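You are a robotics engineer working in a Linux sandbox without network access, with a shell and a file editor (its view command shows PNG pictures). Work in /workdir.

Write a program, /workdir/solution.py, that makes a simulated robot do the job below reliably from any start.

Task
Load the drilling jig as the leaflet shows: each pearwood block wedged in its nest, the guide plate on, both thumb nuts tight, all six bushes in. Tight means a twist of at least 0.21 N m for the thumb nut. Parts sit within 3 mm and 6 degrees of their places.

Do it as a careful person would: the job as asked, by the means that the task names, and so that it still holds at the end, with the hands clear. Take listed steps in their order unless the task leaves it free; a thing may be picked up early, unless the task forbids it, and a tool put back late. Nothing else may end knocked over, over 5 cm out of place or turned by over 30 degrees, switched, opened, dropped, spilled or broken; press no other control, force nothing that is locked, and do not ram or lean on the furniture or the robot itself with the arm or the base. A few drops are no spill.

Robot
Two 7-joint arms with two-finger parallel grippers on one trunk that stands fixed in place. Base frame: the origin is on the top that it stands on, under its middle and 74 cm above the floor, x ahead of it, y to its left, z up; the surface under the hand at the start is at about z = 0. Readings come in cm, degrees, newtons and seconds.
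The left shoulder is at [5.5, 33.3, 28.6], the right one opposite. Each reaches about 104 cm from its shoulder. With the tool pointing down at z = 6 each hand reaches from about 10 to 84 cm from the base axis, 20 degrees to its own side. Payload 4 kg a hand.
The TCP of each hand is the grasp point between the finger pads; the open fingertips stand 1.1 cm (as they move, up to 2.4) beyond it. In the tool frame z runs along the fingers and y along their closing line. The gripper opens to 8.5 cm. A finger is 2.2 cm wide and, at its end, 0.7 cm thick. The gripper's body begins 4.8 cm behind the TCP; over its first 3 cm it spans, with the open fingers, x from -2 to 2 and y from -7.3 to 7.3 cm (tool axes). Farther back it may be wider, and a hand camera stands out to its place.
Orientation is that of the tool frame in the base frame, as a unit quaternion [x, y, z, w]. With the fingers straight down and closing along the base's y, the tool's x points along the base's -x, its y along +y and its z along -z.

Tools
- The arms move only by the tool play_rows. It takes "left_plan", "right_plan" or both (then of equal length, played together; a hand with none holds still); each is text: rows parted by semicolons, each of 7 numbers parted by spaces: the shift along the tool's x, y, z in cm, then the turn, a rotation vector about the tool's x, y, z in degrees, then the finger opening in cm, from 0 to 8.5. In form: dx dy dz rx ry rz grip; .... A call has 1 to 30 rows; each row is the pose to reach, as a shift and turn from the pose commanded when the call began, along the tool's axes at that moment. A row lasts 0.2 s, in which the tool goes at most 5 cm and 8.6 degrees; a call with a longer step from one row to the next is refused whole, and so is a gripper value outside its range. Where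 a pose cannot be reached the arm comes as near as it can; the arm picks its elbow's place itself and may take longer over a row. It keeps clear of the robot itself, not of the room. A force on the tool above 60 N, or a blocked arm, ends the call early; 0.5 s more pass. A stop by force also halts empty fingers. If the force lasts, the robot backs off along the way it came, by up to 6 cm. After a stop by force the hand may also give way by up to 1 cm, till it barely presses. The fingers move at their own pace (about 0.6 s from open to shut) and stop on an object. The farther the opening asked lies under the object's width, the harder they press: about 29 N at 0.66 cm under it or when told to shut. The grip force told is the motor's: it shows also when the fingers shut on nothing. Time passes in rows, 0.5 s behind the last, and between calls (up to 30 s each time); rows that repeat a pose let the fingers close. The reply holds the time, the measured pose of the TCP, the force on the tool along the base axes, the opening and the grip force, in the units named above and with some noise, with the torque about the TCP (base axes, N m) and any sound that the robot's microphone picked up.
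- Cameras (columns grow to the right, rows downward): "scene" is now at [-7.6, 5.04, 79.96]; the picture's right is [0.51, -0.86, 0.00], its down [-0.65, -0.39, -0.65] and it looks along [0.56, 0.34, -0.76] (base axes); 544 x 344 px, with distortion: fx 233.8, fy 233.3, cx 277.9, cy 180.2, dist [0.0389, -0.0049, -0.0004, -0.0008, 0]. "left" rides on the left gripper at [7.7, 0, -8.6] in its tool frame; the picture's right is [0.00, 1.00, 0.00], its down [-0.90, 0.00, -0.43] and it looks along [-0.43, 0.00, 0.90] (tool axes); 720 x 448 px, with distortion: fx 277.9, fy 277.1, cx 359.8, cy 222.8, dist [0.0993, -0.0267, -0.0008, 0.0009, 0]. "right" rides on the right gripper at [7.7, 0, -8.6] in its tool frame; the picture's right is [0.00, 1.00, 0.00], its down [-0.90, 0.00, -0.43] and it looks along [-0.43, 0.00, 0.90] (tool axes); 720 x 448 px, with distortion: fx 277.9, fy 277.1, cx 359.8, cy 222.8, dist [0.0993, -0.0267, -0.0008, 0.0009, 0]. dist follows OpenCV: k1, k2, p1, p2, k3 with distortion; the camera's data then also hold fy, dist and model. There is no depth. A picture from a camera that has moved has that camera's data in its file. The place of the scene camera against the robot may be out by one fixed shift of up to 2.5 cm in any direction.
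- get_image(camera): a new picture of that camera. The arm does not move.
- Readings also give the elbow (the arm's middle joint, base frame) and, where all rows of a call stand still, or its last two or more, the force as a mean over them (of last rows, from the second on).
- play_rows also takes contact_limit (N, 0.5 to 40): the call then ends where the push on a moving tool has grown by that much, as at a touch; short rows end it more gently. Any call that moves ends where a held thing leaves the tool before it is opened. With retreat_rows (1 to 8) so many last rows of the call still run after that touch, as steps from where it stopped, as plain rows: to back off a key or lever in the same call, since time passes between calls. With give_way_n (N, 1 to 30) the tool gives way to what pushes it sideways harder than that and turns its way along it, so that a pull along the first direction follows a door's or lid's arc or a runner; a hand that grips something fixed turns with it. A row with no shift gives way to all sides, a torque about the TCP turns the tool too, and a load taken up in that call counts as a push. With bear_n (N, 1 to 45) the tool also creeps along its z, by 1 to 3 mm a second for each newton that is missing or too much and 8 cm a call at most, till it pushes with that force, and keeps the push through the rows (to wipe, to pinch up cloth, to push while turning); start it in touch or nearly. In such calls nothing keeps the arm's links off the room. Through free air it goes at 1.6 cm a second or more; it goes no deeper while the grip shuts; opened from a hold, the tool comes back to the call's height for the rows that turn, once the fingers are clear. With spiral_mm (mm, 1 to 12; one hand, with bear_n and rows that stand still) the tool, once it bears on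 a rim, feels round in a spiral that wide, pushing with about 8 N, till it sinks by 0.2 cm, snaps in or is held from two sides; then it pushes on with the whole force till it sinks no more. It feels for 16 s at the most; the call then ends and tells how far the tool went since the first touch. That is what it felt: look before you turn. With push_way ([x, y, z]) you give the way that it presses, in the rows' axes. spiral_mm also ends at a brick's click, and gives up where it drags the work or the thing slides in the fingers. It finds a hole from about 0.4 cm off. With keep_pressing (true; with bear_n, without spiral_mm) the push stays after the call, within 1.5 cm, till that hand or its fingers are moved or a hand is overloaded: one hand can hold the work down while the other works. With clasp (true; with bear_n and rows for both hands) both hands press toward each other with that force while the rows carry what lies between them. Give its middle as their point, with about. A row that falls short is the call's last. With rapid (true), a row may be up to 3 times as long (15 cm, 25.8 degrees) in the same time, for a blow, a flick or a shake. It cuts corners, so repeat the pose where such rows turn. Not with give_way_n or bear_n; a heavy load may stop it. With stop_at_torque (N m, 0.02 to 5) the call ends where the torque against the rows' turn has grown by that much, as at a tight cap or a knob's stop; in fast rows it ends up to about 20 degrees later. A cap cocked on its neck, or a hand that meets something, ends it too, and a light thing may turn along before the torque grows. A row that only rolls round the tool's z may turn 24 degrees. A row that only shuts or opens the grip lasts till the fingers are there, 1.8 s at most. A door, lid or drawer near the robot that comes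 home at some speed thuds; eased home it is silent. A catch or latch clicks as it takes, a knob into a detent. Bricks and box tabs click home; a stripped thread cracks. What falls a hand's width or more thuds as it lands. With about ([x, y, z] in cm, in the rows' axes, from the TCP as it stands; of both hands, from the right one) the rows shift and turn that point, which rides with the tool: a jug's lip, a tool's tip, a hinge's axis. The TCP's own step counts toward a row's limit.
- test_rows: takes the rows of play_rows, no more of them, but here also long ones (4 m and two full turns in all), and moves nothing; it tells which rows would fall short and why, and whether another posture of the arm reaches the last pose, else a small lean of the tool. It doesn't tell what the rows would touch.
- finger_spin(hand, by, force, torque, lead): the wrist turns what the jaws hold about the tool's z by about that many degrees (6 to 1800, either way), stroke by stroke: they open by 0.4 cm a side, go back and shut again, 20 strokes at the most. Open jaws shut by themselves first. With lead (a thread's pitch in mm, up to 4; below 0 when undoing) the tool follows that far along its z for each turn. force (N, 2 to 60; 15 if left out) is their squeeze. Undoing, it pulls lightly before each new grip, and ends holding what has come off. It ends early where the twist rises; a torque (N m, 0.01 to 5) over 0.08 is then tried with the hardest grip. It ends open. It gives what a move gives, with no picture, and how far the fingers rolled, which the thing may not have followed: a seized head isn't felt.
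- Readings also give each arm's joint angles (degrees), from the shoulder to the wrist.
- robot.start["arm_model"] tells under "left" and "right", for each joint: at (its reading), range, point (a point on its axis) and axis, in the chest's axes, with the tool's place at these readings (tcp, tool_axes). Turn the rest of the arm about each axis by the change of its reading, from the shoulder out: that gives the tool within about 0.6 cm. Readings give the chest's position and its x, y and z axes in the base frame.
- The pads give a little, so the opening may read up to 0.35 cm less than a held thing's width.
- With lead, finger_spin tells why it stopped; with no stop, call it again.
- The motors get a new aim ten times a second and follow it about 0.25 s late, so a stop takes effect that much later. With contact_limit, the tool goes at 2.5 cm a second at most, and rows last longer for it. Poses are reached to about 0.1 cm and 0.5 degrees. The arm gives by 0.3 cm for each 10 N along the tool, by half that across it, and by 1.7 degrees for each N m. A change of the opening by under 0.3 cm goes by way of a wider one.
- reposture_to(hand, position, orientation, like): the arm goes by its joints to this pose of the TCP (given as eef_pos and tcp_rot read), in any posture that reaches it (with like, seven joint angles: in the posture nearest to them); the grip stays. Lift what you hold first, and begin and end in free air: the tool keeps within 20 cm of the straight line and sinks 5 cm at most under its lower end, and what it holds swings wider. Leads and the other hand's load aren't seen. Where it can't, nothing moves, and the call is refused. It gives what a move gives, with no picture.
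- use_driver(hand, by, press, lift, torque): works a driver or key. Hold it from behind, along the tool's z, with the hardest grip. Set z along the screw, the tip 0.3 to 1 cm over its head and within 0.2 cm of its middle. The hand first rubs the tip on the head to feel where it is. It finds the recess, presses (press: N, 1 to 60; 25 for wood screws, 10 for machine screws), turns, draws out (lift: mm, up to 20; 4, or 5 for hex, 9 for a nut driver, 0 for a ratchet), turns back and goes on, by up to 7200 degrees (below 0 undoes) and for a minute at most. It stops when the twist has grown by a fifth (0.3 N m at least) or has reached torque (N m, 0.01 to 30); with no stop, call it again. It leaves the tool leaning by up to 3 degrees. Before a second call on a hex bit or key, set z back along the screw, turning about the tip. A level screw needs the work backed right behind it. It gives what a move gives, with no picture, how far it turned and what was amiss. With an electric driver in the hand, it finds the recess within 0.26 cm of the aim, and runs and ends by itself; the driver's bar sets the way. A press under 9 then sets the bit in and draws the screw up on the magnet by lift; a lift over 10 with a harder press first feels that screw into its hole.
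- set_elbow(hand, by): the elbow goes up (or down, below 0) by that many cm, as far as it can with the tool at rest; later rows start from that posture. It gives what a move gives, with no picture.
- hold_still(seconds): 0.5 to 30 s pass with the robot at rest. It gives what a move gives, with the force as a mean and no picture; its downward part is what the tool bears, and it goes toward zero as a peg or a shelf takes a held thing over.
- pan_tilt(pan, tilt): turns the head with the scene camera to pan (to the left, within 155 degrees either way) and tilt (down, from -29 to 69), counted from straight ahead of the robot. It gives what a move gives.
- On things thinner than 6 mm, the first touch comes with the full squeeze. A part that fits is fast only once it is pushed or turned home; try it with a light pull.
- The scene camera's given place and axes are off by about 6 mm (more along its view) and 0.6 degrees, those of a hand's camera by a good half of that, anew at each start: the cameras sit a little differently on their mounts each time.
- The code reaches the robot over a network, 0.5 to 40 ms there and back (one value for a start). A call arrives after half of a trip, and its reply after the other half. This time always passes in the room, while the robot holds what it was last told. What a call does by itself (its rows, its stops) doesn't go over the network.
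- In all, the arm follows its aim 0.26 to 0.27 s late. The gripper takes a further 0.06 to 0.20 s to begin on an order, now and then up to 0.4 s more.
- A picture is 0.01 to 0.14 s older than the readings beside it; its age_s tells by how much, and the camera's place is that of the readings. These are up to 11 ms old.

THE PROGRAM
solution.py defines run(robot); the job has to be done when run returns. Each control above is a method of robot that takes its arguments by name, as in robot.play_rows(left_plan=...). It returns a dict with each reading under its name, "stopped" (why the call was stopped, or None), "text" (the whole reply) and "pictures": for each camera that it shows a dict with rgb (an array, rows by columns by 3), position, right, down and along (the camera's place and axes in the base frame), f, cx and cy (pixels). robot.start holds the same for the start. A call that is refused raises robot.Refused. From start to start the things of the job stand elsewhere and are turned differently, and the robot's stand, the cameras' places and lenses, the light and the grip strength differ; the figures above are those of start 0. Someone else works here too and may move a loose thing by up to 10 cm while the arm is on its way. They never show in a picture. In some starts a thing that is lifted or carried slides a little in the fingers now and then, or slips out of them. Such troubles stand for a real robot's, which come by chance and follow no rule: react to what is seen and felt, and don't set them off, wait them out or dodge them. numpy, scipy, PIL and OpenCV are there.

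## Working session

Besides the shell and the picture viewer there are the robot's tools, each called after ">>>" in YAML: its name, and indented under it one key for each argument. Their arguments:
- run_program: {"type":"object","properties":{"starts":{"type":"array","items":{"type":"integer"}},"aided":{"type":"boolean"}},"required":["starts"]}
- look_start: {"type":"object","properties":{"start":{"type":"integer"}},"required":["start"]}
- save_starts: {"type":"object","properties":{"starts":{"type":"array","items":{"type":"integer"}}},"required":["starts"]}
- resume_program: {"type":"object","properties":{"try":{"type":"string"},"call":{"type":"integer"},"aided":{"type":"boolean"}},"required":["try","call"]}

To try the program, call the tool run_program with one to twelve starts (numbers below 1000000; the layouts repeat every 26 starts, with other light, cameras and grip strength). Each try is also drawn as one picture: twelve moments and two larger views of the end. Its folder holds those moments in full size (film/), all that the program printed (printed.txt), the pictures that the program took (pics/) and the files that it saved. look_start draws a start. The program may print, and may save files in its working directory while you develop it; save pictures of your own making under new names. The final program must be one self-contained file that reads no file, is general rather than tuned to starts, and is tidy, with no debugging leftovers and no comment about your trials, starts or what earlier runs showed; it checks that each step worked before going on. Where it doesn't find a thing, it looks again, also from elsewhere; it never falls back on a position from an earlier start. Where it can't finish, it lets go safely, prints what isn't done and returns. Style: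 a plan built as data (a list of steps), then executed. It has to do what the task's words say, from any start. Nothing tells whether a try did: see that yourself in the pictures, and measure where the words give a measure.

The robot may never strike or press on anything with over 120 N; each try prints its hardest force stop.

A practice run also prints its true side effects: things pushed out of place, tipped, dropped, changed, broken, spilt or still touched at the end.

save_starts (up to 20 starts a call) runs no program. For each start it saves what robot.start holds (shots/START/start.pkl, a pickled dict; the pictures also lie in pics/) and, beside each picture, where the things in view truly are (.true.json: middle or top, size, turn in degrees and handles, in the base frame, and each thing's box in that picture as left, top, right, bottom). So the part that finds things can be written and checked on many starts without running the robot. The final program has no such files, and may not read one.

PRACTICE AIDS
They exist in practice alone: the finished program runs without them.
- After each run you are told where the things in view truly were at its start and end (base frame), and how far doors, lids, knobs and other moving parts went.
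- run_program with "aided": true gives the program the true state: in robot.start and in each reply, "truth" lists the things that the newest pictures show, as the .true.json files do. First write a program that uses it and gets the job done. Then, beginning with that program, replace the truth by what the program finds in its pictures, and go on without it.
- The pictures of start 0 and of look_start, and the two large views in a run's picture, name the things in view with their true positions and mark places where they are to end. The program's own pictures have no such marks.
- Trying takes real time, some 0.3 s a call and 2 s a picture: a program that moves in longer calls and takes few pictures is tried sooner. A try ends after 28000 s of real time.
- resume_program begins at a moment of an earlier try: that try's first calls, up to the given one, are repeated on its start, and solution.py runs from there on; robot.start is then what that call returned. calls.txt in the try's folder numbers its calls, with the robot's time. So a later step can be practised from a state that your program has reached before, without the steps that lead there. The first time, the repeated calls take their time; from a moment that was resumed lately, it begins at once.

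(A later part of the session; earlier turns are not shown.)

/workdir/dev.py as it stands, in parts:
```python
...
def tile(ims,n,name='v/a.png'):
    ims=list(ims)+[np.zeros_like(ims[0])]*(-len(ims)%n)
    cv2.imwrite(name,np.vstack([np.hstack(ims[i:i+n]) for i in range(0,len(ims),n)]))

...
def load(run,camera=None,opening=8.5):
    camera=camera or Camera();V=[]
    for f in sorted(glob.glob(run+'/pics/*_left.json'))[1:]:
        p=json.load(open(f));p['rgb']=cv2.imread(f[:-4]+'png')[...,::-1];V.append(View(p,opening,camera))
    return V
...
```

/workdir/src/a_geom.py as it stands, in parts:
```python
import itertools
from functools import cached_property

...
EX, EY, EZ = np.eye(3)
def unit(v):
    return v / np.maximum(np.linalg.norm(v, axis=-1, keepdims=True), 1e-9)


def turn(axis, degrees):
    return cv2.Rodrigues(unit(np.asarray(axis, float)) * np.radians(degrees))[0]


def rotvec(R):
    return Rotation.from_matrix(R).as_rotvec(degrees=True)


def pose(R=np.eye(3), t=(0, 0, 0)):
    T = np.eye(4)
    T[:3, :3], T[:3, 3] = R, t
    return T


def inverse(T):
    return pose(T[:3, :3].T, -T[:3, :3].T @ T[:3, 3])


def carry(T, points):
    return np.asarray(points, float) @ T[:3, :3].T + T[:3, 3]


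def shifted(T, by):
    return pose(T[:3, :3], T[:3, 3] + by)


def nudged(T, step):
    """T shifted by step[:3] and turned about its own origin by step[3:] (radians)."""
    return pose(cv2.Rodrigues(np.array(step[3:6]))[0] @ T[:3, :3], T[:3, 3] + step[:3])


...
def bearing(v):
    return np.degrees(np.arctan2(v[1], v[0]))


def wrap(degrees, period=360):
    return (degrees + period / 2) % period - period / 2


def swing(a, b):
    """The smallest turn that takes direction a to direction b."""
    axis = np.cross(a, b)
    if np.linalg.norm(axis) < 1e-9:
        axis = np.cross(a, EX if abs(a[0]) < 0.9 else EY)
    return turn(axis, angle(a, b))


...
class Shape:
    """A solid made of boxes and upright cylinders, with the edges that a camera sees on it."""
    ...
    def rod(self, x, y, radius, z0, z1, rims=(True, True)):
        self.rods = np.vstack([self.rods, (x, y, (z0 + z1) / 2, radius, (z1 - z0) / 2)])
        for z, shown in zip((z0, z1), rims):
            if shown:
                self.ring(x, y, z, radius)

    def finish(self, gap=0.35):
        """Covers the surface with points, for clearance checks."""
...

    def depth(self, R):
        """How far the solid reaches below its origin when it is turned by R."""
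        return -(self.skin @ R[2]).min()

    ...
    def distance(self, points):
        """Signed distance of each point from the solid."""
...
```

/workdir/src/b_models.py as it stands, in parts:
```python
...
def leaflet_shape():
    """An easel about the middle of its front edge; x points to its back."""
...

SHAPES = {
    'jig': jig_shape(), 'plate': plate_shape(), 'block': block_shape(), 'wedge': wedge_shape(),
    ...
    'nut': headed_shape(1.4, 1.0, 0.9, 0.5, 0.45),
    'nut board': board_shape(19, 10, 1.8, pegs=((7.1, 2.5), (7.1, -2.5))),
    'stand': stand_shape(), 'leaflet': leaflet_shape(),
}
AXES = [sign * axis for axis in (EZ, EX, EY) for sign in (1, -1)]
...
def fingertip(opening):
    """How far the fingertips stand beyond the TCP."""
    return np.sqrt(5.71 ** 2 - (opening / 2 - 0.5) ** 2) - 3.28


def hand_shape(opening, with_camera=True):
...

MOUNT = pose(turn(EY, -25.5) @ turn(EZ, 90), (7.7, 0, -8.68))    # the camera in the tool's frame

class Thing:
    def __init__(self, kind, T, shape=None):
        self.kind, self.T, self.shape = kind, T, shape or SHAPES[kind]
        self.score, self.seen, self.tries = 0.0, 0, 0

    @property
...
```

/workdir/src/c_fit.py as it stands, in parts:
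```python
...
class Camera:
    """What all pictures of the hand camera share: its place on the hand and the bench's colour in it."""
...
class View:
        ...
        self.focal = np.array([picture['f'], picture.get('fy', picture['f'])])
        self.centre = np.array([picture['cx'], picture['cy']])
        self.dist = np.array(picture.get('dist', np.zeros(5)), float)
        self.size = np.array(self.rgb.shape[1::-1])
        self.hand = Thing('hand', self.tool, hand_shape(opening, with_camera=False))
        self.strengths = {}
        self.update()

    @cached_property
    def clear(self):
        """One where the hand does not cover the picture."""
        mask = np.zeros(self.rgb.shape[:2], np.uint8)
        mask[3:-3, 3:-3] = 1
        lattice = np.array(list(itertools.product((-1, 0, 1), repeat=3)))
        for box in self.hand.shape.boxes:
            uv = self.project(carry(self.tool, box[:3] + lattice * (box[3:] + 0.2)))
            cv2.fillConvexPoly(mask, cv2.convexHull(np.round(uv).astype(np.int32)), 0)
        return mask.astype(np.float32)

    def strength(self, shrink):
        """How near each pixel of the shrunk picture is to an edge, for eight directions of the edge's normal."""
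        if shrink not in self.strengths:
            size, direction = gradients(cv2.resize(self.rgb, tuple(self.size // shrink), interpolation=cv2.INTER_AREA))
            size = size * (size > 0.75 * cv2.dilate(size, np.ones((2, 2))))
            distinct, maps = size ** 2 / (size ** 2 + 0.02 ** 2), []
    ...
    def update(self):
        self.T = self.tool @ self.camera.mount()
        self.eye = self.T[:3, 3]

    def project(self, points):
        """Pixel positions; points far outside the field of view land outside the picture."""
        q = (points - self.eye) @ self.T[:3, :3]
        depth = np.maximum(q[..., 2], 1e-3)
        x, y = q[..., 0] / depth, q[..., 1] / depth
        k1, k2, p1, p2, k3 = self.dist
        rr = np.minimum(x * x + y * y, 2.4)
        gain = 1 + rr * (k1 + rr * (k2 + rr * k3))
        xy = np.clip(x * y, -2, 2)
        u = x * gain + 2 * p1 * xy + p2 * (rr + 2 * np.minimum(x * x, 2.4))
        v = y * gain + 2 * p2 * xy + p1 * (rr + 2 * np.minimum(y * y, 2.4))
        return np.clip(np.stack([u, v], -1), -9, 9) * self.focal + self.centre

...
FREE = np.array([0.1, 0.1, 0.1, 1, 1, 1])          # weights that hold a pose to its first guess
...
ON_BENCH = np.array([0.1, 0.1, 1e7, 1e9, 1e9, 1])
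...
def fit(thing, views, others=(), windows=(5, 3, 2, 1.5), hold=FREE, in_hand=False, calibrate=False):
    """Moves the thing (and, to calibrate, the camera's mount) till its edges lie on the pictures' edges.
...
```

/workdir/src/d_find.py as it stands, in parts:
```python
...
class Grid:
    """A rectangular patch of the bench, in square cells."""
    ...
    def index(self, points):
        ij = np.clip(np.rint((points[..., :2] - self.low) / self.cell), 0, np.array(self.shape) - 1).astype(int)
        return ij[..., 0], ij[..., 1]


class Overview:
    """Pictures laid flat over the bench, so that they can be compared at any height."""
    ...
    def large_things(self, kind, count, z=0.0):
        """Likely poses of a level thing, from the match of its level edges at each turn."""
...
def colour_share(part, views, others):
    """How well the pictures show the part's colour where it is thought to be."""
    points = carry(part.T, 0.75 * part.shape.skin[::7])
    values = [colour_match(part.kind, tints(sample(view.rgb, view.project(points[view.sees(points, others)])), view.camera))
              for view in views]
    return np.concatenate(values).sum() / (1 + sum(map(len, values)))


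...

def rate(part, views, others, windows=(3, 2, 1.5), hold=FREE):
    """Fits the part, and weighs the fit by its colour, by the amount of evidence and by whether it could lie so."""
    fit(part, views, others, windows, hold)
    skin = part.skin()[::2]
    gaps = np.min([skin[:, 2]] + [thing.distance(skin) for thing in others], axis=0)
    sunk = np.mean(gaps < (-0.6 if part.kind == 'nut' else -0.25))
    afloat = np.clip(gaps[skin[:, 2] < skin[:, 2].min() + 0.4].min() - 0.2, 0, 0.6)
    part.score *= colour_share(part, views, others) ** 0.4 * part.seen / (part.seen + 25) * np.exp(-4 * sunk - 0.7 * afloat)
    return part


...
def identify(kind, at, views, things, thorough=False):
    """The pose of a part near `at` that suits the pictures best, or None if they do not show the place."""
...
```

View /workdir/v/a.png

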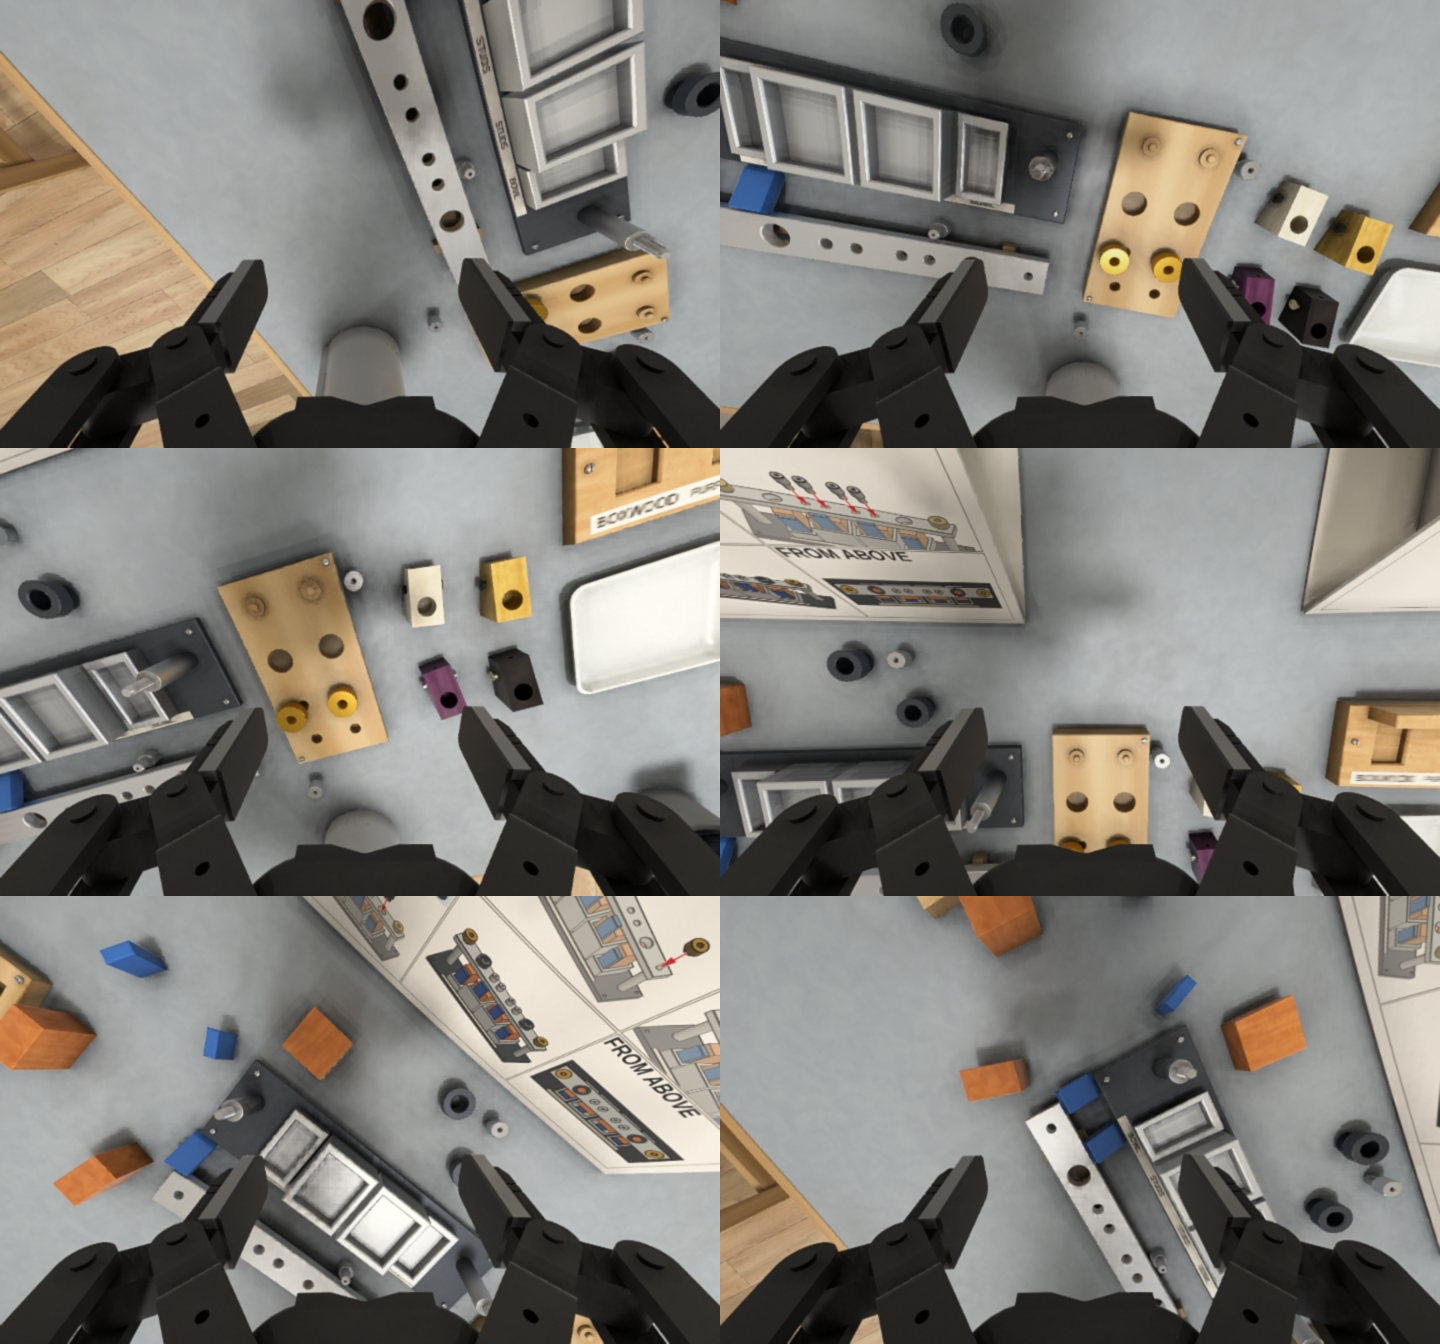

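```bash
cd /workdir; python3 - <<'E'
import re
def sub(f,a,b,n=1):
    s=open(f).read(); assert a in s,(f,a); open(f,'w').write(s.replace(a,b,n))
sub('src/a_geom.py','from functools import cached_property','from dataclasses import dataclass\nfrom functools import cached_property, lru_cache')
sub('src/a_geom.py','''def nudged(''','''def raised(T, by):
    return shifted(T, by * EZ)


def nudged(''')
sub('src/a_geom.py','''def wrap(''','''def apart(A, B):
    """The distance and the angle between two poses."""
    return np.linalg.norm(A[:3, 3] - B[:3, 3]), np.linalg.norm(rotvec(A[:3, :3].T @ B[:3, :3]))


def wrap(''')
sub('src/a_geom.py','''    def depth(self, R):''','''    @cached_property
    def corners(self):
        """For each box and cylinder, points whose hull it is."""
        cube = np.array(list(itertools.product((-1, 1), repeat=3)))
        drum = np.array([turn(EZ, yaw)[:, 0] + (0, 0, z) for yaw in range(0, 360, 20) for z in (-1, 1)])
        return ([box[:3] + cube * box[3:] for box in self.boxes]
                + [rod[:3] + drum * rod[[3, 3, 4]] for rod in self.rods])

    def depth(self, R):''')
sub('src/b_models.py','''SHAPES = {''','''def foot_shape():
    s = Shape()
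    s.rod(0, 0, 5.4, 0, 8, rims=(False, False))
    return s.finish(1.0)


SHAPES = {''')
sub('src/b_models.py',"'leaflet': leaflet_shape(),","'leaflet': leaflet_shape(), 'foot': foot_shape(),")
sub('src/b_models.py','''}


AXES''','''}
KIT = {'block': 4, 'wedge': 4, 'nut': 2, 'large bush': 2, 'small bush': 4}
ROUND = ('nut', 'small bush', 'large bush')

AXES''')
sub('src/b_models.py','''MOUNT = pose''','''@lru_cache(maxsize=None)
def hand_skin(opening):
    """Points on the hand, in the tool's frame: the farther from the fingertips, the coarser and the farther out."""
    skins = []
    for box in hand_shape(opening).boxes:
        back = fingertip(opening) - box[2] - box[5]
        piece = Shape()
        piece.boxes = (box + np.r_[0, 0, 0, 1, 1, 1] * 0.04 * max(back - 1, 0))[None]
        skins.append(piece.finish(0.3 + 0.1 * back).skin)
    return np.vstack(skins)


MOUNT = pose''')
sub('src/b_models.py','''        self.score, self.seen, self.tries = 0.0, 0, 0
''','''        self.score, self.seen = 0.0, 0    # how well, and at how many edge points, the pictures bear it out
        self.tries, self.place = 0, None
''')
sub('src/c_fit.py','''    def project(self, points):''','''    def in_tool_frame(self):
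        """Makes the tool's frame the picture's frame of reference."""
        self.tool = self.hand.T = np.eye(4)
        self.update()
        return self

    def project(self, points):''')
sub('src/d_find.py','''def rate(part, views, others, windows=(3, 2, 1.5), hold=FREE):
    """Fits the part, and weighs the fit by its colour, by the amount of evidence and by whether it could lie so."""
    fit(part, views, others, windows, hold)
    skin = part.skin()[::2]''','''def weigh(part, views, others, hold=FREE):
    """Fits the part, and weighs the fit by its colour and by the amount of evidence."""
    fit(part, views, others, (3, 2, 1.5), hold)
    part.score *= colour_share(part, views, others) ** 0.4 * part.seen / (part.seen + 25)
    return part


def rate(part, views, others, hold=FREE):
    """Fits a loose part, and also weighs whether it could lie so."""
    skin = weigh(part, views, others, hold).skin()[::2]''')
sub('src/d_find.py','''    part.score *= colour_share(part, views, others) ** 0.4 * part.seen / (part.seen + 25) * np.exp(-4 * sunk - 0.7 * afloat)''','''    part.score *= np.exp(-4 * sunk - 0.7 * afloat)''')
E
cat > src/e_arm.py <<'E'
# ---------------------------------------------------------------- the arm

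DOWN = np.diag([-1.0, 1.0, -1.0])
WRIST = 31.0                 # from the TCP back to the wrist's centre
WRIST_RANGE = (26.0, 68.0)   # how far from the shoulder the wrist may be
WRIST_AHEAD = 57.0           # how far ahead it may be, short of the wall
ROLL_RANGE = 140.0           # how far the camera may be turned from facing away from the shoulder


class Mishap(Exception):
    """Something did not go as expected; the step is taken up again from what can be seen."""


def tool_axes(outward, lean, roll):
    """Fingers down, swung by `lean` toward the bearing `outward`, with the camera `roll` from that bearing."""
    return turn(EZ, outward) @ turn(EY, -lean) @ turn(EZ, roll + 180) @ DOWN


def lean_of(T):
    return np.degrees(np.arccos(np.clip(-T[..., 2, 2], -1, 1)))


def between(A, B, shift=4.5, degrees=8.0):
    """Evenly spaced poses from A (left out) to B."""
    spin = rotvec(A[:3, :3].T @ B[:3, :3])
    n = int(max(np.linalg.norm(B[:3, 3] - A[:3, 3]) / shift, np.linalg.norm(spin) / degrees) + 0.999) or 1
    return [pose(A[:3, :3] @ cv2.Rodrigues(np.radians(spin) * i / n)[0], A[:3, 3] + (B[:3, 3] - A[:3, 3]) * i / n)
            for i in range(1, n + 1)]


class Arm:
    """One arm, moved in absolute poses."""

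    def __init__(self, robot, side):
        self.robot, self.side, self.camera = robot, side, Camera()
        self.foot = np.array([*robot.start['arm_model'][side]['point'][0][:2], 0.0])
        self.shoulder = self.foot + robot.start['chest position'][2] * EZ
        self.bias, self.grip, self.shunned = np.zeros(3), 8.5, []
        self.read(robot.start)
        self.bias = View(robot.start['pictures'][side], self.opening, self.camera).tool[:3, 3] - self.T[:3, 3]
        self.read(robot.start)

    def read(self, reply):
        self.reply = reply
        self.T = pose(Rotation.from_quat(reply[self.side + '_tcp_rot']).as_matrix(),
                      np.array(reply[self.side + '_eef_pos']) + self.bias)
        self.opening = reply[self.side + '_opening']

    def comfort(self, poses):
        """For an array of poses: zero where the arm is at ease, less toward its limits and -inf beyond them."""
        x, z, at = poses[:, :3, 0], poses[:, :3, 2], poses[:, :3, 3]
        wrist = at - WRIST * z - self.shoulder
        span = np.linalg.norm(wrist, axis=1)
        facing = x + z * x[:, 2:] / (1.000001 - z[:, 2:])
        roll = wrap(bearing(facing.T) - bearing(wrist.T))
        fine = (span > WRIST_RANGE[0]) & (span < WRIST_RANGE[1]) & (wrist[:, 0] + self.shoulder[0] < WRIST_AHEAD)
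        fine &= (np.abs(roll) < ROLL_RANGE) & (np.hypot(*wrist.T[:2]) > 15)
        for T in self.shunned:
            alike = np.einsum('nij,ij->n', poses[:, :3, :3], T[:3, :3]) > 1 + 2 * np.cos(np.radians(12))
            fine &= ~alike | (np.linalg.norm(at - T[:3, 3], axis=1) > 2.5)
        return np.where(fine, -0.15 * (roll / ROLL_RANGE) ** 2 - 0.5 * (lean_of(poses) / 60) ** 1.3, -np.inf)

    def polar(self, T):
        """The pose as the arm takes it: the wrist's bearing and distance, height, two tilts and roll."""
        wrist = T[:3, 3] - WRIST * T[:3, 2] - self.foot
        local = turn(EZ, -bearing(wrist)) @ T[:3, :3]
        tilt = swing(-EZ, local[:, 2])
        return np.array([bearing(wrist), np.hypot(*wrist[:2]), T[2, 3], *rotvec(tilt)[:2], bearing(tilt.T @ local[:, 0])])

    def unpolar(self, q):
        R = turn(EZ, q[0]) @ cv2.Rodrigues(np.radians([q[3], q[4], 0]))[0] @ tool_axes(0, 0, q[5])
        at = self.foot + q[1] * turn(EZ, q[0])[:, 0] + WRIST * R[:, 2]
        return pose(R, (at[0], at[1], q[2]))

    def arc(self, A, B):
        """Poses from A to B (both included) that lead round the arm's foot and keep the wrist unwound."""
        a, b = self.polar(A), self.polar(B)
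        n = 2 + int(np.linalg.norm((b - a) / (4, 4, 4, 6, 6, 7)))
        return [self.unpolar(q) for q in np.linspace(a, b, n)]

    def rows(self, poses):
        steps = [inverse(self.T) @ T for T in poses]
        text = '; '.join(' '.join('%.3f' % v for v in (*T[:3, 3], *rotvec(T[:3, :3]), self.grip)) for T in steps)
        return {self.side + '_plan': text}

    def reaches(self, path):
        """Asks the robot whether it can follow the path; if not, its end is shunned from now on."""
        picks = np.unique(np.linspace(0, len(path) - 1, 24).round().astype(int))
        try:
            fine = 'fall short' not in self.robot.test_rows(**self.rows([path[k] for k in picks]))['text']
        except self.robot.Refused:
            fine = False
        if not fine:
            self.shunned.append(path[-1])
        return fine

    def play(self, poses, **options):
        """Plays the poses; returns why the robot stopped early, if it did."""
        todo = list(poses)
        while todo:
            rows = [self.T]
            while todo and len(rows) <= 30:
                rows += between(rows[-1], todo.pop(0), 4.9, 8.5)
            todo = rows[31:] + todo
            try:
                self.read(self.robot.play_rows(**self.rows(rows[1:31]), **options))
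            except self.robot.Refused as refusal:
                raise Mishap(f'a move was refused: {refusal}')
            if self.reply['stopped']:
                return self.reply['stopped']
        return None

    def move(self, T, step=4.5, **options):
        return self.play(between(self.T, T, step), **options)

    def set_grip(self, opening):
        self.grip = float(np.clip(opening, 0, 8.5))
        self.play([self.T])

    def settle(self, T, within=0.035, degrees=0.25, tries=6):
        """Trims the pose until the readings agree with T."""
        for _ in range(tries):
            if np.linalg.norm((T - self.T)[:3, 3] * (1, 1, 0.4)) < within and apart(T, self.T)[1] < degrees:
                break
            self.move(T, 1.0)

    def press(self, force, **options):
        """Bears straight down with that force."""
        self.play([self.T] * 4, bear_n=force, push_way=[float(v) for v in -self.T[2, :3]], **options)

    def spin(self, degrees, lead, torque):
        """Turns what the fingers hold; tells whether the twist reached the torque."""
        try:
            self.read(self.robot.finger_spin(hand=self.side, by=degrees, force=20, torque=torque, lead=lead))
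        except self.robot.Refused as refusal:
            raise Mishap(f'the turn was refused: {refusal}')
        self.grip = self.opening
        return 'rose to the torque' in self.reply['text']

    def look(self):
        view = View(self.robot.get_image(camera=self.side)['pictures'][self.side], self.opening, self.camera)
        self.T = view.tool
        return view


E
cat > src/f_bench.py <<'E'
# ---------------------------------------------------------------- what is known of the bench

BENCH_LOW, BENCH_HIGH = np.array([-2.0, -14.0]), np.array([72.0, 110.0])
FLOOR_PLAN = Grid(BENCH_LOW, BENCH_HIGH, 0.1)


def disc(cells):
    return cv2.getStructuringElement(cv2.MORPH_ELLIPSE, (2 * cells + 1, 2 * cells + 1))


def height_map(things, grid):
    heights = np.zeros(grid.shape, np.float32)
    pieces = [carry(thing.T, corners) for thing in things for corners in thing.shape.corners]
    for piece in sorted(pieces, key=lambda piece: piece[:, 2].max()):
        outline = np.rint((piece[:, 1::-1] - grid.low[::-1]) / grid.cell * 16).astype(np.int32)
        cv2.fillConvexPoly(heights, cv2.convexHull(outline), float(piece[:, 2].max()), shift=4)
    return heights


class Terrain:
    """The heights of all that stands on the bench, widened by a row of margins."""
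    MARGINS = np.array([0, 0.1, 0.2, 0.3, 0.5, 1.0, 2.0])

    def __init__(self, things, clutter):
        layers = [np.maximum(height_map(things, FLOOR_PLAN), clutter)]
        for step in np.diff(self.MARGINS):
            kernel = np.ones((3, 3)) if len(layers) == 2 else disc(round(step / FLOOR_PLAN.cell))
            layers.append(cv2.dilate(layers[-1], kernel.astype(np.uint8)))
        self.heights = np.dstack(layers)

    def gaps(self, T, points):
        """For each margin, how far the points stand above the terrain."""
        placed = carry(T, points)
        return (placed[:, 2:] - self.heights[FLOOR_PLAN.index(placed)]).min(0)

    def room(self, T, opening, gap):
        """How far the hand could stray sideways on its way straight down to T; below zero if it cannot get there."""
        return np.r_[-1, self.MARGINS][np.sum(self.gaps(T, hand_skin(round(opening, 1))) >= gap)]

    def safe_height(self, T, points):
        """The height of the tool from which on the points pass over everything, also over a part that has strayed."""
        return T[2, 3] + max(1.6 - self.gaps(T, points)[-1], 5.5 - T[2, 3] - (points @ T[2, :3]).min())


class Bench:
    def __init__(self, foot):
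        self.foot = Thing('foot', pose(t=foot))
        self.jig, self.fixtures, self.parts, self.refuted = None, [self.foot], [], []
        self.clutter = np.zeros(FLOOR_PLAN.shape, np.float32)

    def things(self, *but):
        return [thing for thing in self.fixtures + self.parts if thing not in but]

    def loose(self, kind=None):
        return [part for part in self.parts if part.place is None and kind in (None, part.kind)]

    def terrain(self, *but, also=()):
        return Terrain(self.things(*but) + list(also), self.clutter)

    def best_fits(self, overview, kind, count, z=0.0, hold=ON_BENCH):
        guesses = overview.large_things(kind, count, z)
        for guess in guesses:
            fit(guess, overview.views, self.fixtures, (5, 3, 2), hold)
        return sorted(guesses, key=lambda guess: -guess.score)

    def find_jig(self, views):
        jig = Overview(views, BENCH_LOW, BENCH_HIGH, []).large_things('jig', 1)[0]
        if fit(jig, views, (), (8, 6, 4, 3, 2, 1.5, 1.5), ON_BENCH, calibrate=True) < 0.25:
            raise Mishap('the jig is not to be seen')
        self.jig, self.fixtures = jig, [self.foot, jig]

    def find_fixtures(self, overview):
        self.fixtures += [board for board in self.best_fits(overview, 'nut board', 3)[:1] if board.score > 0.3]
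        leaflets = []
        for guess in self.best_fits(overview, 'leaflet', 8):
            if guess.score > 0.3 and guess.seen > 60 and all(np.linalg.norm(guess.at - other.at) > 42 for other in leaflets):
                leaflets.append(guess)
        self.fixtures += leaflets

    def find_plate(self, overview):
        guesses = [guess for z in (1.7, 0.5) for guess in self.best_fits(overview, 'plate', 2, z, FREE)]
        return sorted((guess for guess in guesses if guess.score > 0.25), key=lambda guess: -guess.score)[:1]

    def taken(self, at, found):
        """Whether a place lies within something known or behind a leaflet, or has been looked at in vain."""
        for thing in self.things() + found:
            if thing.kind == 'leaflet':
                x, y, _ = carry(inverse(thing.T), at)
                if x > 0 and abs(y) < 21:
                    return True
            elif thing.distance(at[None])[0] < (-0.4 if thing in self.fixtures else 0.3):
                return True
        return any(np.linalg.norm(at - place) < 1 for place in self.refuted)

    def find_parts(self, kind, spots, views, count):
        """Up to so many new parts of a kind among the spots, best first."""
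        found, kept, looks = [], [], 0
        for _, at in spots:
            if looks < 2 * count + 4 and not self.taken(at, found):
                looks += 1
                found += filter(None, [identify(kind, at, views, self.things())])
        for part in sorted(found, key=lambda part: -part.score):
            core = carry(part.T, 0.6 * part.shape.skin)
            if part.score > 0.12 and all(other.distance(core).min() > 0 for other in kept + self.parts):
                kept.append(part)
        return kept[:count]

    def find_clutter(self, overview):
        """Takes whatever else stands on the bench as a height map."""
        grid = overview.grid
        known = cv2.dilate(height_map(self.things(), grid), disc(3)) > 0
        shaded = [thing for thing in self.things() if thing.kind in ('jig', 'plate', 'foot')]
        known |= cv2.dilate(height_map(shaded, grid), disc(15)) > 0
        heights = np.zeros(grid.shape, np.float32)
        for z in (1, 2, 3):
            solid = ((overview.at(z)[..., 0] > 0.8) & ~known).astype(np.uint8)
            _, patch = cv2.connectedComponents(cv2.morphologyEx(solid, cv2.MORPH_OPEN, disc(3)))
            heights[(patch > 0) & (np.bincount(patch.ravel())[patch] * grid.cell ** 2 > 7)] = z + 1.2
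        self.clutter = heights[grid.index(FLOOR_PLAN.points(0))]

    def take_stock(self, views):
        overview = Overview(views, BENCH_LOW, BENCH_HIGH, KIT)
        self.find_fixtures(overview)
        self.parts = self.find_plate(overview)
        self.fixtures += [Thing('stand', plate.T) for plate in self.parts if plate.at[2] > 1.2]
        for kind, spots in overview.spots([1.2, 2.0, 2.8], 60).items():
            self.parts += self.find_parts(kind, spots, views, KIT[kind])
        self.find_clutter(overview)

    def free_spots(self, part, count=3):
        """Open places on the bench, within easy reach and not far from the part."""
        grid = Grid(BENCH_LOW, BENCH_HIGH, 0.5)
        points = grid.points(0)
        busy = np.maximum(height_map(self.things(part), grid), self.clutter[FLOOR_PLAN.index(points)]) > 0
        for place in self.refuted:
            busy[grid.index(place)] = True
        free = ndimage.distance_transform_edt(~busy) * grid.cell
        reach = np.linalg.norm(points - self.foot.at, axis=2)
        merit = np.minimum(free, 7) - 0.05 * np.linalg.norm(points - part.at, axis=2) - 0.05 * np.abs(reach - 42)
        merit[(reach < 29) | (reach > 58) | (points[..., 0] < 10) | (points[..., 0] > 55) | (points[..., 1] < 10)] = -9
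        spots = []
        for _ in range(count):
            spots.append(points[np.unravel_index(merit.argmax(), merit.shape)])
            merit[np.linalg.norm(points - spots[-1], axis=2) < 10] = -9
        return spots


E
cat > src/g_grasp.py <<'E'
# ---------------------------------------------------------------- choosing a grip

PAD_HALF, PAD_LENGTH = 0.95, 3.5    # the part of a finger's pad that can be counted on
RELEASE = 0.5                       # how far the fingers open to let go


@dataclass
class Targets:
    """Poses in which a part may be put down, and how the hand may stand there."""
    poses: np.ndarray
    costs: np.ndarray
    lean: float = 62
    gap: float = 0.12
    off_axis: float = np.inf


@dataclass
class Grip:
    held: np.ndarray     # the part's pose in the tool's frame
    width: float
    opening: float       # on the way down to the part
    target: np.ndarray   # where the part is to go


def square_up(part):
    """Spins a round part about its axis so that its x lies level."""
    z = part.T[:3, 2]
    x = unit(np.cross(EZ, z) if abs(z[2]) < 0.998 else np.cross(EY, z))
    part.T = pose(np.c_[x, np.cross(z, x), z], part.at)


def gripping_faces(part):
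    """For each direction in which the fingers can close on a part: its width, the points that a pad may meet
    and the length or area that each of them stands for. All in the part's frame."""
    if part.kind in ROUND:
        _, _, z, radius, half = part.shape.rods[0]
        line = np.outer(z + half * np.arange(-0.95, 1, 0.1), EZ)
        return [(turn(EZ, yaw)[:, 0], 2 * radius, line, half / 10) for yaw in range(0, 180, 15)]
    middle, half = part.shape.boxes[0].reshape(2, 3)
    faces = []
    for k in {'block': (0, 1, 2), 'wedge': (0, 1), 'plate': (0,)}[part.kind]:
        steps = [[0] if n == k else np.arange(0.06 - min(h, 4), min(h, 4), 0.125) for n, h in enumerate(half)]
        faces.append((np.eye(3)[k], 2 * half[k], middle + np.stack(np.meshgrid(*steps), -1).reshape(-1, 3), 0.125 ** 2))
    return faces


def hand_poses(part):
    """The poses in which the hand can hold a part as it lies, their merits and the widths between the pads."""
    R_part, poses, merits, widths = part.T[:3, :3], [], [], []
    for axis, width, contact, share in gripping_faces(part):
        closing = R_part @ axis
        if abs(closing[2]) > (0.15 if part.kind in ROUND else 0.4):
            continue
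        down = unit(closing * closing[2] - EZ)
        own = R_part @ (EZ if axis[2] == 0 else EX)
        aligned = wrap(np.degrees(np.arctan2(np.cross(down, own) @ closing, down @ own)), 10)
        for sign, tilt in itertools.product((1, -1), aligned + np.arange(-60, 61, 10)):
            z = turn(closing, tilt) @ down
            R = np.c_[np.cross(sign * closing, z), sign * closing, z]
            across, _, along = (contact @ R_part.T @ R).T
            offset, depth = (a.reshape(-1, 1) for a in np.meshgrid(np.arange(-1.8, 1.81, 0.3),
                                                                   along.min() + np.arange(0.5, 3, 0.15)))
            covered = (np.abs(across - offset) < PAD_HALF) & (along < depth - 0.1) & (along > depth - PAD_LENGTH)
            count = covered.sum(1)
            hold = count * share / 1.1 if part.kind in ROUND else np.sqrt(count * share) / 1.4
            centre = covered @ np.c_[across, along] / np.maximum(count, 1)[:, None]
            overhang = np.abs(centre @ (R[:, ::2].T @ np.cross(closing, EZ)))
            merit = (np.minimum(hold, 1) - 0.2 * np.abs(centre[:, 0] - offset[:, 0]) - 0.02 * (depth[:, 0] - along.min())
                     - (0.3 if part.kind == 'plate' else 0.05) * overhang)
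            keep = hold > 0.45
            hands = np.tile(pose(R), (keep.sum(), 1, 1))
            hands[:, :3, 3] = part.at + offset[keep] * R[:, 0] + (depth[keep] - fingertip(width)) * z
            poses.append(hands), merits.append(merit[keep]), widths.append(np.full(keep.sum(), width))
    if not poses:
        return np.zeros((0, 4, 4)), np.zeros(0), np.zeros(0)
    return np.concatenate(poses), np.concatenate(merits), np.concatenate(widths)


def tightness(room):
    """What it costs when the fingers have only so much room."""
    return np.inf if room < 0 else np.interp(room, (0, 0.1, 0.2, 0.3, 0.5), (1.0, 0.55, 0.25, 0.12, 0))


def way_in(terrain, hand, width):
    """The opening with which the hand best comes down round a part, and the room that it then has on either side."""
    best = (-1, width)
    for slack in (0.6, 0.35, 0.2):
        if slack > best[0]:
            best = max(best, (min(slack, terrain.room(hand, width + 2 * slack, 0.12)), width + 2 * slack))
    return min(best[0], terrain.room(hand, width, 0.12)), best[1]


def best_target(arm, terrain, held, width, targets, beat=-np.inf):
    """The target that suits the hand best with the part held so: its merit (at most zero) and its pose."""
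    hands = targets.poses @ inverse(held)
    fine = (lean_of(hands) < targets.lean) & (np.abs(hands[:, 2, 1]) < 0.1) & (abs(held[0, 3]) < targets.off_axis)
    hands, poses, best = hands[fine], targets.poses[fine], None
    merits = arm.comfort(hands) - targets.costs[fine]
    for k in np.argsort(-merits):
        if merits[k] <= beat:
            break
        merit = merits[k] - 0.5 * tightness(terrain.room(hands[k], width + RELEASE, targets.gap))
        if merit > beat:
            beat, best = merit + 0.02, poses[k]
    return beat, best


def choose_grip(arm, terrain, part, targets, least_room):
    """The best way to take a part from where it lies to one of the targets, or None."""
    if part.kind in ROUND:
        square_up(part)
    hands, merits, widths = hand_poses(part)
    merits = merits + arm.comfort(hands)
    ups = np.unique(targets.poses[:, 2, :3].round(3), axis=0) @ part.T[:3, :3].T
    lean = np.degrees(np.arccos(np.clip(-hands[:, :3, 2] @ ups.T, -1, 1)))
    lean = np.where(np.abs(hands[:, :3, 1] @ ups.T) < 0.1, lean, 180).min(1, initial=180)
    bounds = np.where(lean < targets.lean, merits - 0.5 * (lean / 60) ** 1.3, -np.inf)
    beat, best, outcomes = -np.inf, None, {}
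    for k in np.argsort(-bounds):
        if bounds[k] <= beat:
            break
        held = inverse(hands[k]) @ part.T
        key = (held[:3, 2:] if part.kind in ROUND else held).round(2).tobytes()
        if merits[k] + outcomes.get(key, 0) <= beat:
            continue
        room, opening = way_in(terrain, hands[k], widths[k])
        merit = merits[k] - tightness(room)
        if room >= least_room and merit + outcomes.get(key, 0) > beat:
            outcomes[key], target = best_target(arm, terrain, held, widths[k], targets, beat - merit)
            if target is not None:
                beat, best = merit + outcomes[key], Grip(held, widths[k], opening, target)
    return best


def resting_targets(part, spots, ups):
    """The part set on the bench with one of these directions up; where the fingers are in the way, just above it."""
    poses, costs = [], []
    for up in ups:
        R = swing(up, EZ)
        z = part.shape.depth(R)
        stands = part.kind != 'block' and up[2] > 0.9
        for (n, spot), yaw, fall in itertools.product(enumerate(spots), range(0, 360, 30), [0] if stands else [0, 0.3, 0.6]):
            poses.append(pose(turn(EZ, yaw) @ R, spot + (z + fall) * EZ))
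            costs.append(0.05 * n + 0.6 * fall)
    return Targets(np.array(poses), np.array(costs))


E
cat > t8.py <<'E'
from dev import *
ims=[]
for s in sys.argv[1:]:
    r=f'runs/010_start{s}';cam=Camera();V=load(r,cam);t0=time.time()
    cam.bench=np.median(np.vstack([v.rgb[20:240:8,20:700:8].reshape(-1,3) for v in V]),0)
    B=Bench(np.array([6,33,0.]));B.find_jig(V);B.take_stock(V)
    print(s,'%.0fs'%(time.time()-t0),[(t.kind[:5],round(t.score,2),t.seen,t.at.round(1).tolist()) for t in B.fixtures[1:]+B.parts[:1]],len(B.parts))
    for t in B.things(): t.shape=None
    pickle.dump(([(t.kind,t.T) for t in B.fixtures],[(t.kind,t.T) for t in B.parts],B.clutter.astype('f2')),open(f'v/bench{s}.pkl','wb'))
    for t in B.things(): t.shape=SHAPES[t.kind]
    h=height_map(B.things(),FLOOR_PLAN)
    im=np.dstack([np.clip(h*40,0,255),np.clip(h*10+(h>0)*60,0,255),np.clip(B.clutter*55,0,255)]).astype('u1')[::-1,::-1]
    ims.append(cv2.resize(im,None,fx=.5,fy=.5,interpolation=cv2.INTER_AREA))
tile(ims,3)
E
python3 t8.py 0 1 2 8 11 12 13 15 19 24
```

```text
0 14s [('jig', 0.72, 4108, [33.9, 56.0, -0.0]), ('nut b', 0.8, 861, [29.6, 31.0, 0.0]), ('leafl', 0.75, 161, [50.8, -9.0, -0.0]), ('leafl', 0.55, 455, [50.7, 59.5, 0.0]), ('stand', 0.0, 0, [22.2, 56.0, 1.7]), ('plate', 0.79, 2185, [22.2, 56.0, 1.7])] 17
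1 13s [('jig', 0.66, 4261, [33.9, 46.1, 0.0]), ('nut b', 0.72, 656, [29.7, 21.1, -0.0]), ('leafl', 0.54, 435, [52.8, 47.5, 0.0]), ('stand', 0.0, 0, [22.2, 46.1, 1.7]), ('plate', 0.8, 2056, [22.2, 46.1, 1.7])] 17
2 13s [('jig', 0.58, 4130, [33.7, 45.9, 0.0]), ('nut b', 0.72, 155, [38.6, -11.9, 0.0]), ('leafl', 0.4, 509, [45.2, 52.6, 0.0]), ('stand', 0.0, 0, [22.0, 45.9, 1.8]), ('plate', 0.75, 1911, [22.0, 45.9, 1.8])] 17
8 13s [('jig', 0.71, 4204, [33.7, 46.1, -0.0]), ('nut b', 0.77, 646, [29.4, 21.1, 0.0]), ('leafl', 0.54, 471, [51.6, 51.4, 0.0]), ('leafl', 0.39, 137, [64.9, -13.0, 0.0]), ('stand', 0.0, 0, [22.0, 46.0, 1.7]), ('plate', 0.8, 1975, [22.0, 46.0, 1.7])] 17
11 15s [('jig', 0.69, 3896, [33.8, 55.8, -0.0]), ('nut b', 0.75, 824, [29.5, 30.8, 0.0]), ('leafl', 0.54, 463, [50.8, 49.0, 0.0]), ('stand', 0.0, 0, [22.1, 55.8, 1.7]), ('plate', 0.76, 2066, [22.1, 55.8, 1.7])] 17
12 13s [('jig', 0.67, 4250, [33.7, 46.0, -0.0]), ('nut b', 0.74, 648, [29.4, 21.1, -0.0]), ('leafl', 0.56, 73, [71.8, 1.8, -0.0]), ('leafl', 0.5, 474, [51.2, 47.3, 0.0]), ('stand', 0.0, 0, [22.1, 46.0, 1.7]), ('plate', 0.79, 2022, [22.1, 46.0, 1.7])] 17
13 12s [('jig', 0.65, 4250, [33.7, 46.0, -0.0]), ('nut b', 0.73, 645, [29.4, 21.0, 0.0]), ('leafl', 0.59, 485, [49.9, 47.0, 0.0]), ('leafl', 0.53, 72, [71.5, 1.8, -0.0]), ('stand', 0.0, 0, [22.0, 46.0, 1.8]), ('plate', 0.74, 2003, [22.0, 46.0, 1.8])] 17
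15 14s [('jig', 0.53, 3977, [33.8, 51.1, -0.0]), ('nut b', 0.42, 698, [29.6, 26.1, 0.0]), ('leafl', 0.56, 134, [50.4, -14.1, 0.0]), ('leafl', 0.54, 373, [52.6, 60.0, 0.0]), ('stand', 0.0, 0, [22.2, 51.1, 2.0]), ('plate', 0.61, 1969, [22.2, 51.1, 2.0])] 17
19 13s [('jig', 0.69, 4117, [33.8, 46.0, -0.0]), ('nut b', 0.83, 633, [29.5, 21.1, -0.0]), ('leafl', 0.56, 442, [52.0, 44.0, 0.0]), ('leafl', 0.53, 68, [71.8, 1.9, -0.0]), ('stand', 0.0, 0, [22.1, 46.0, 1.8]), ('plate', 0.78, 1942, [22.1, 46.0, 1.8])] 17
24 12s [('jig', 0.73, 4221, [33.8, 45.9, -0.0]), ('nut b', 0.79, 639, [29.6, 20.9, 0.0]), ('leafl', 0.63, 500, [49.0, 46.2, 0.0]), ('leafl', 0.48, 80, [71.9, 1.7, -0.0]), ('stand', 0.0, 0, [22.2, 45.9, 1.7]), ('plate', 0.79, 1972, [22.2, 45.9, 1.7])] 17
```

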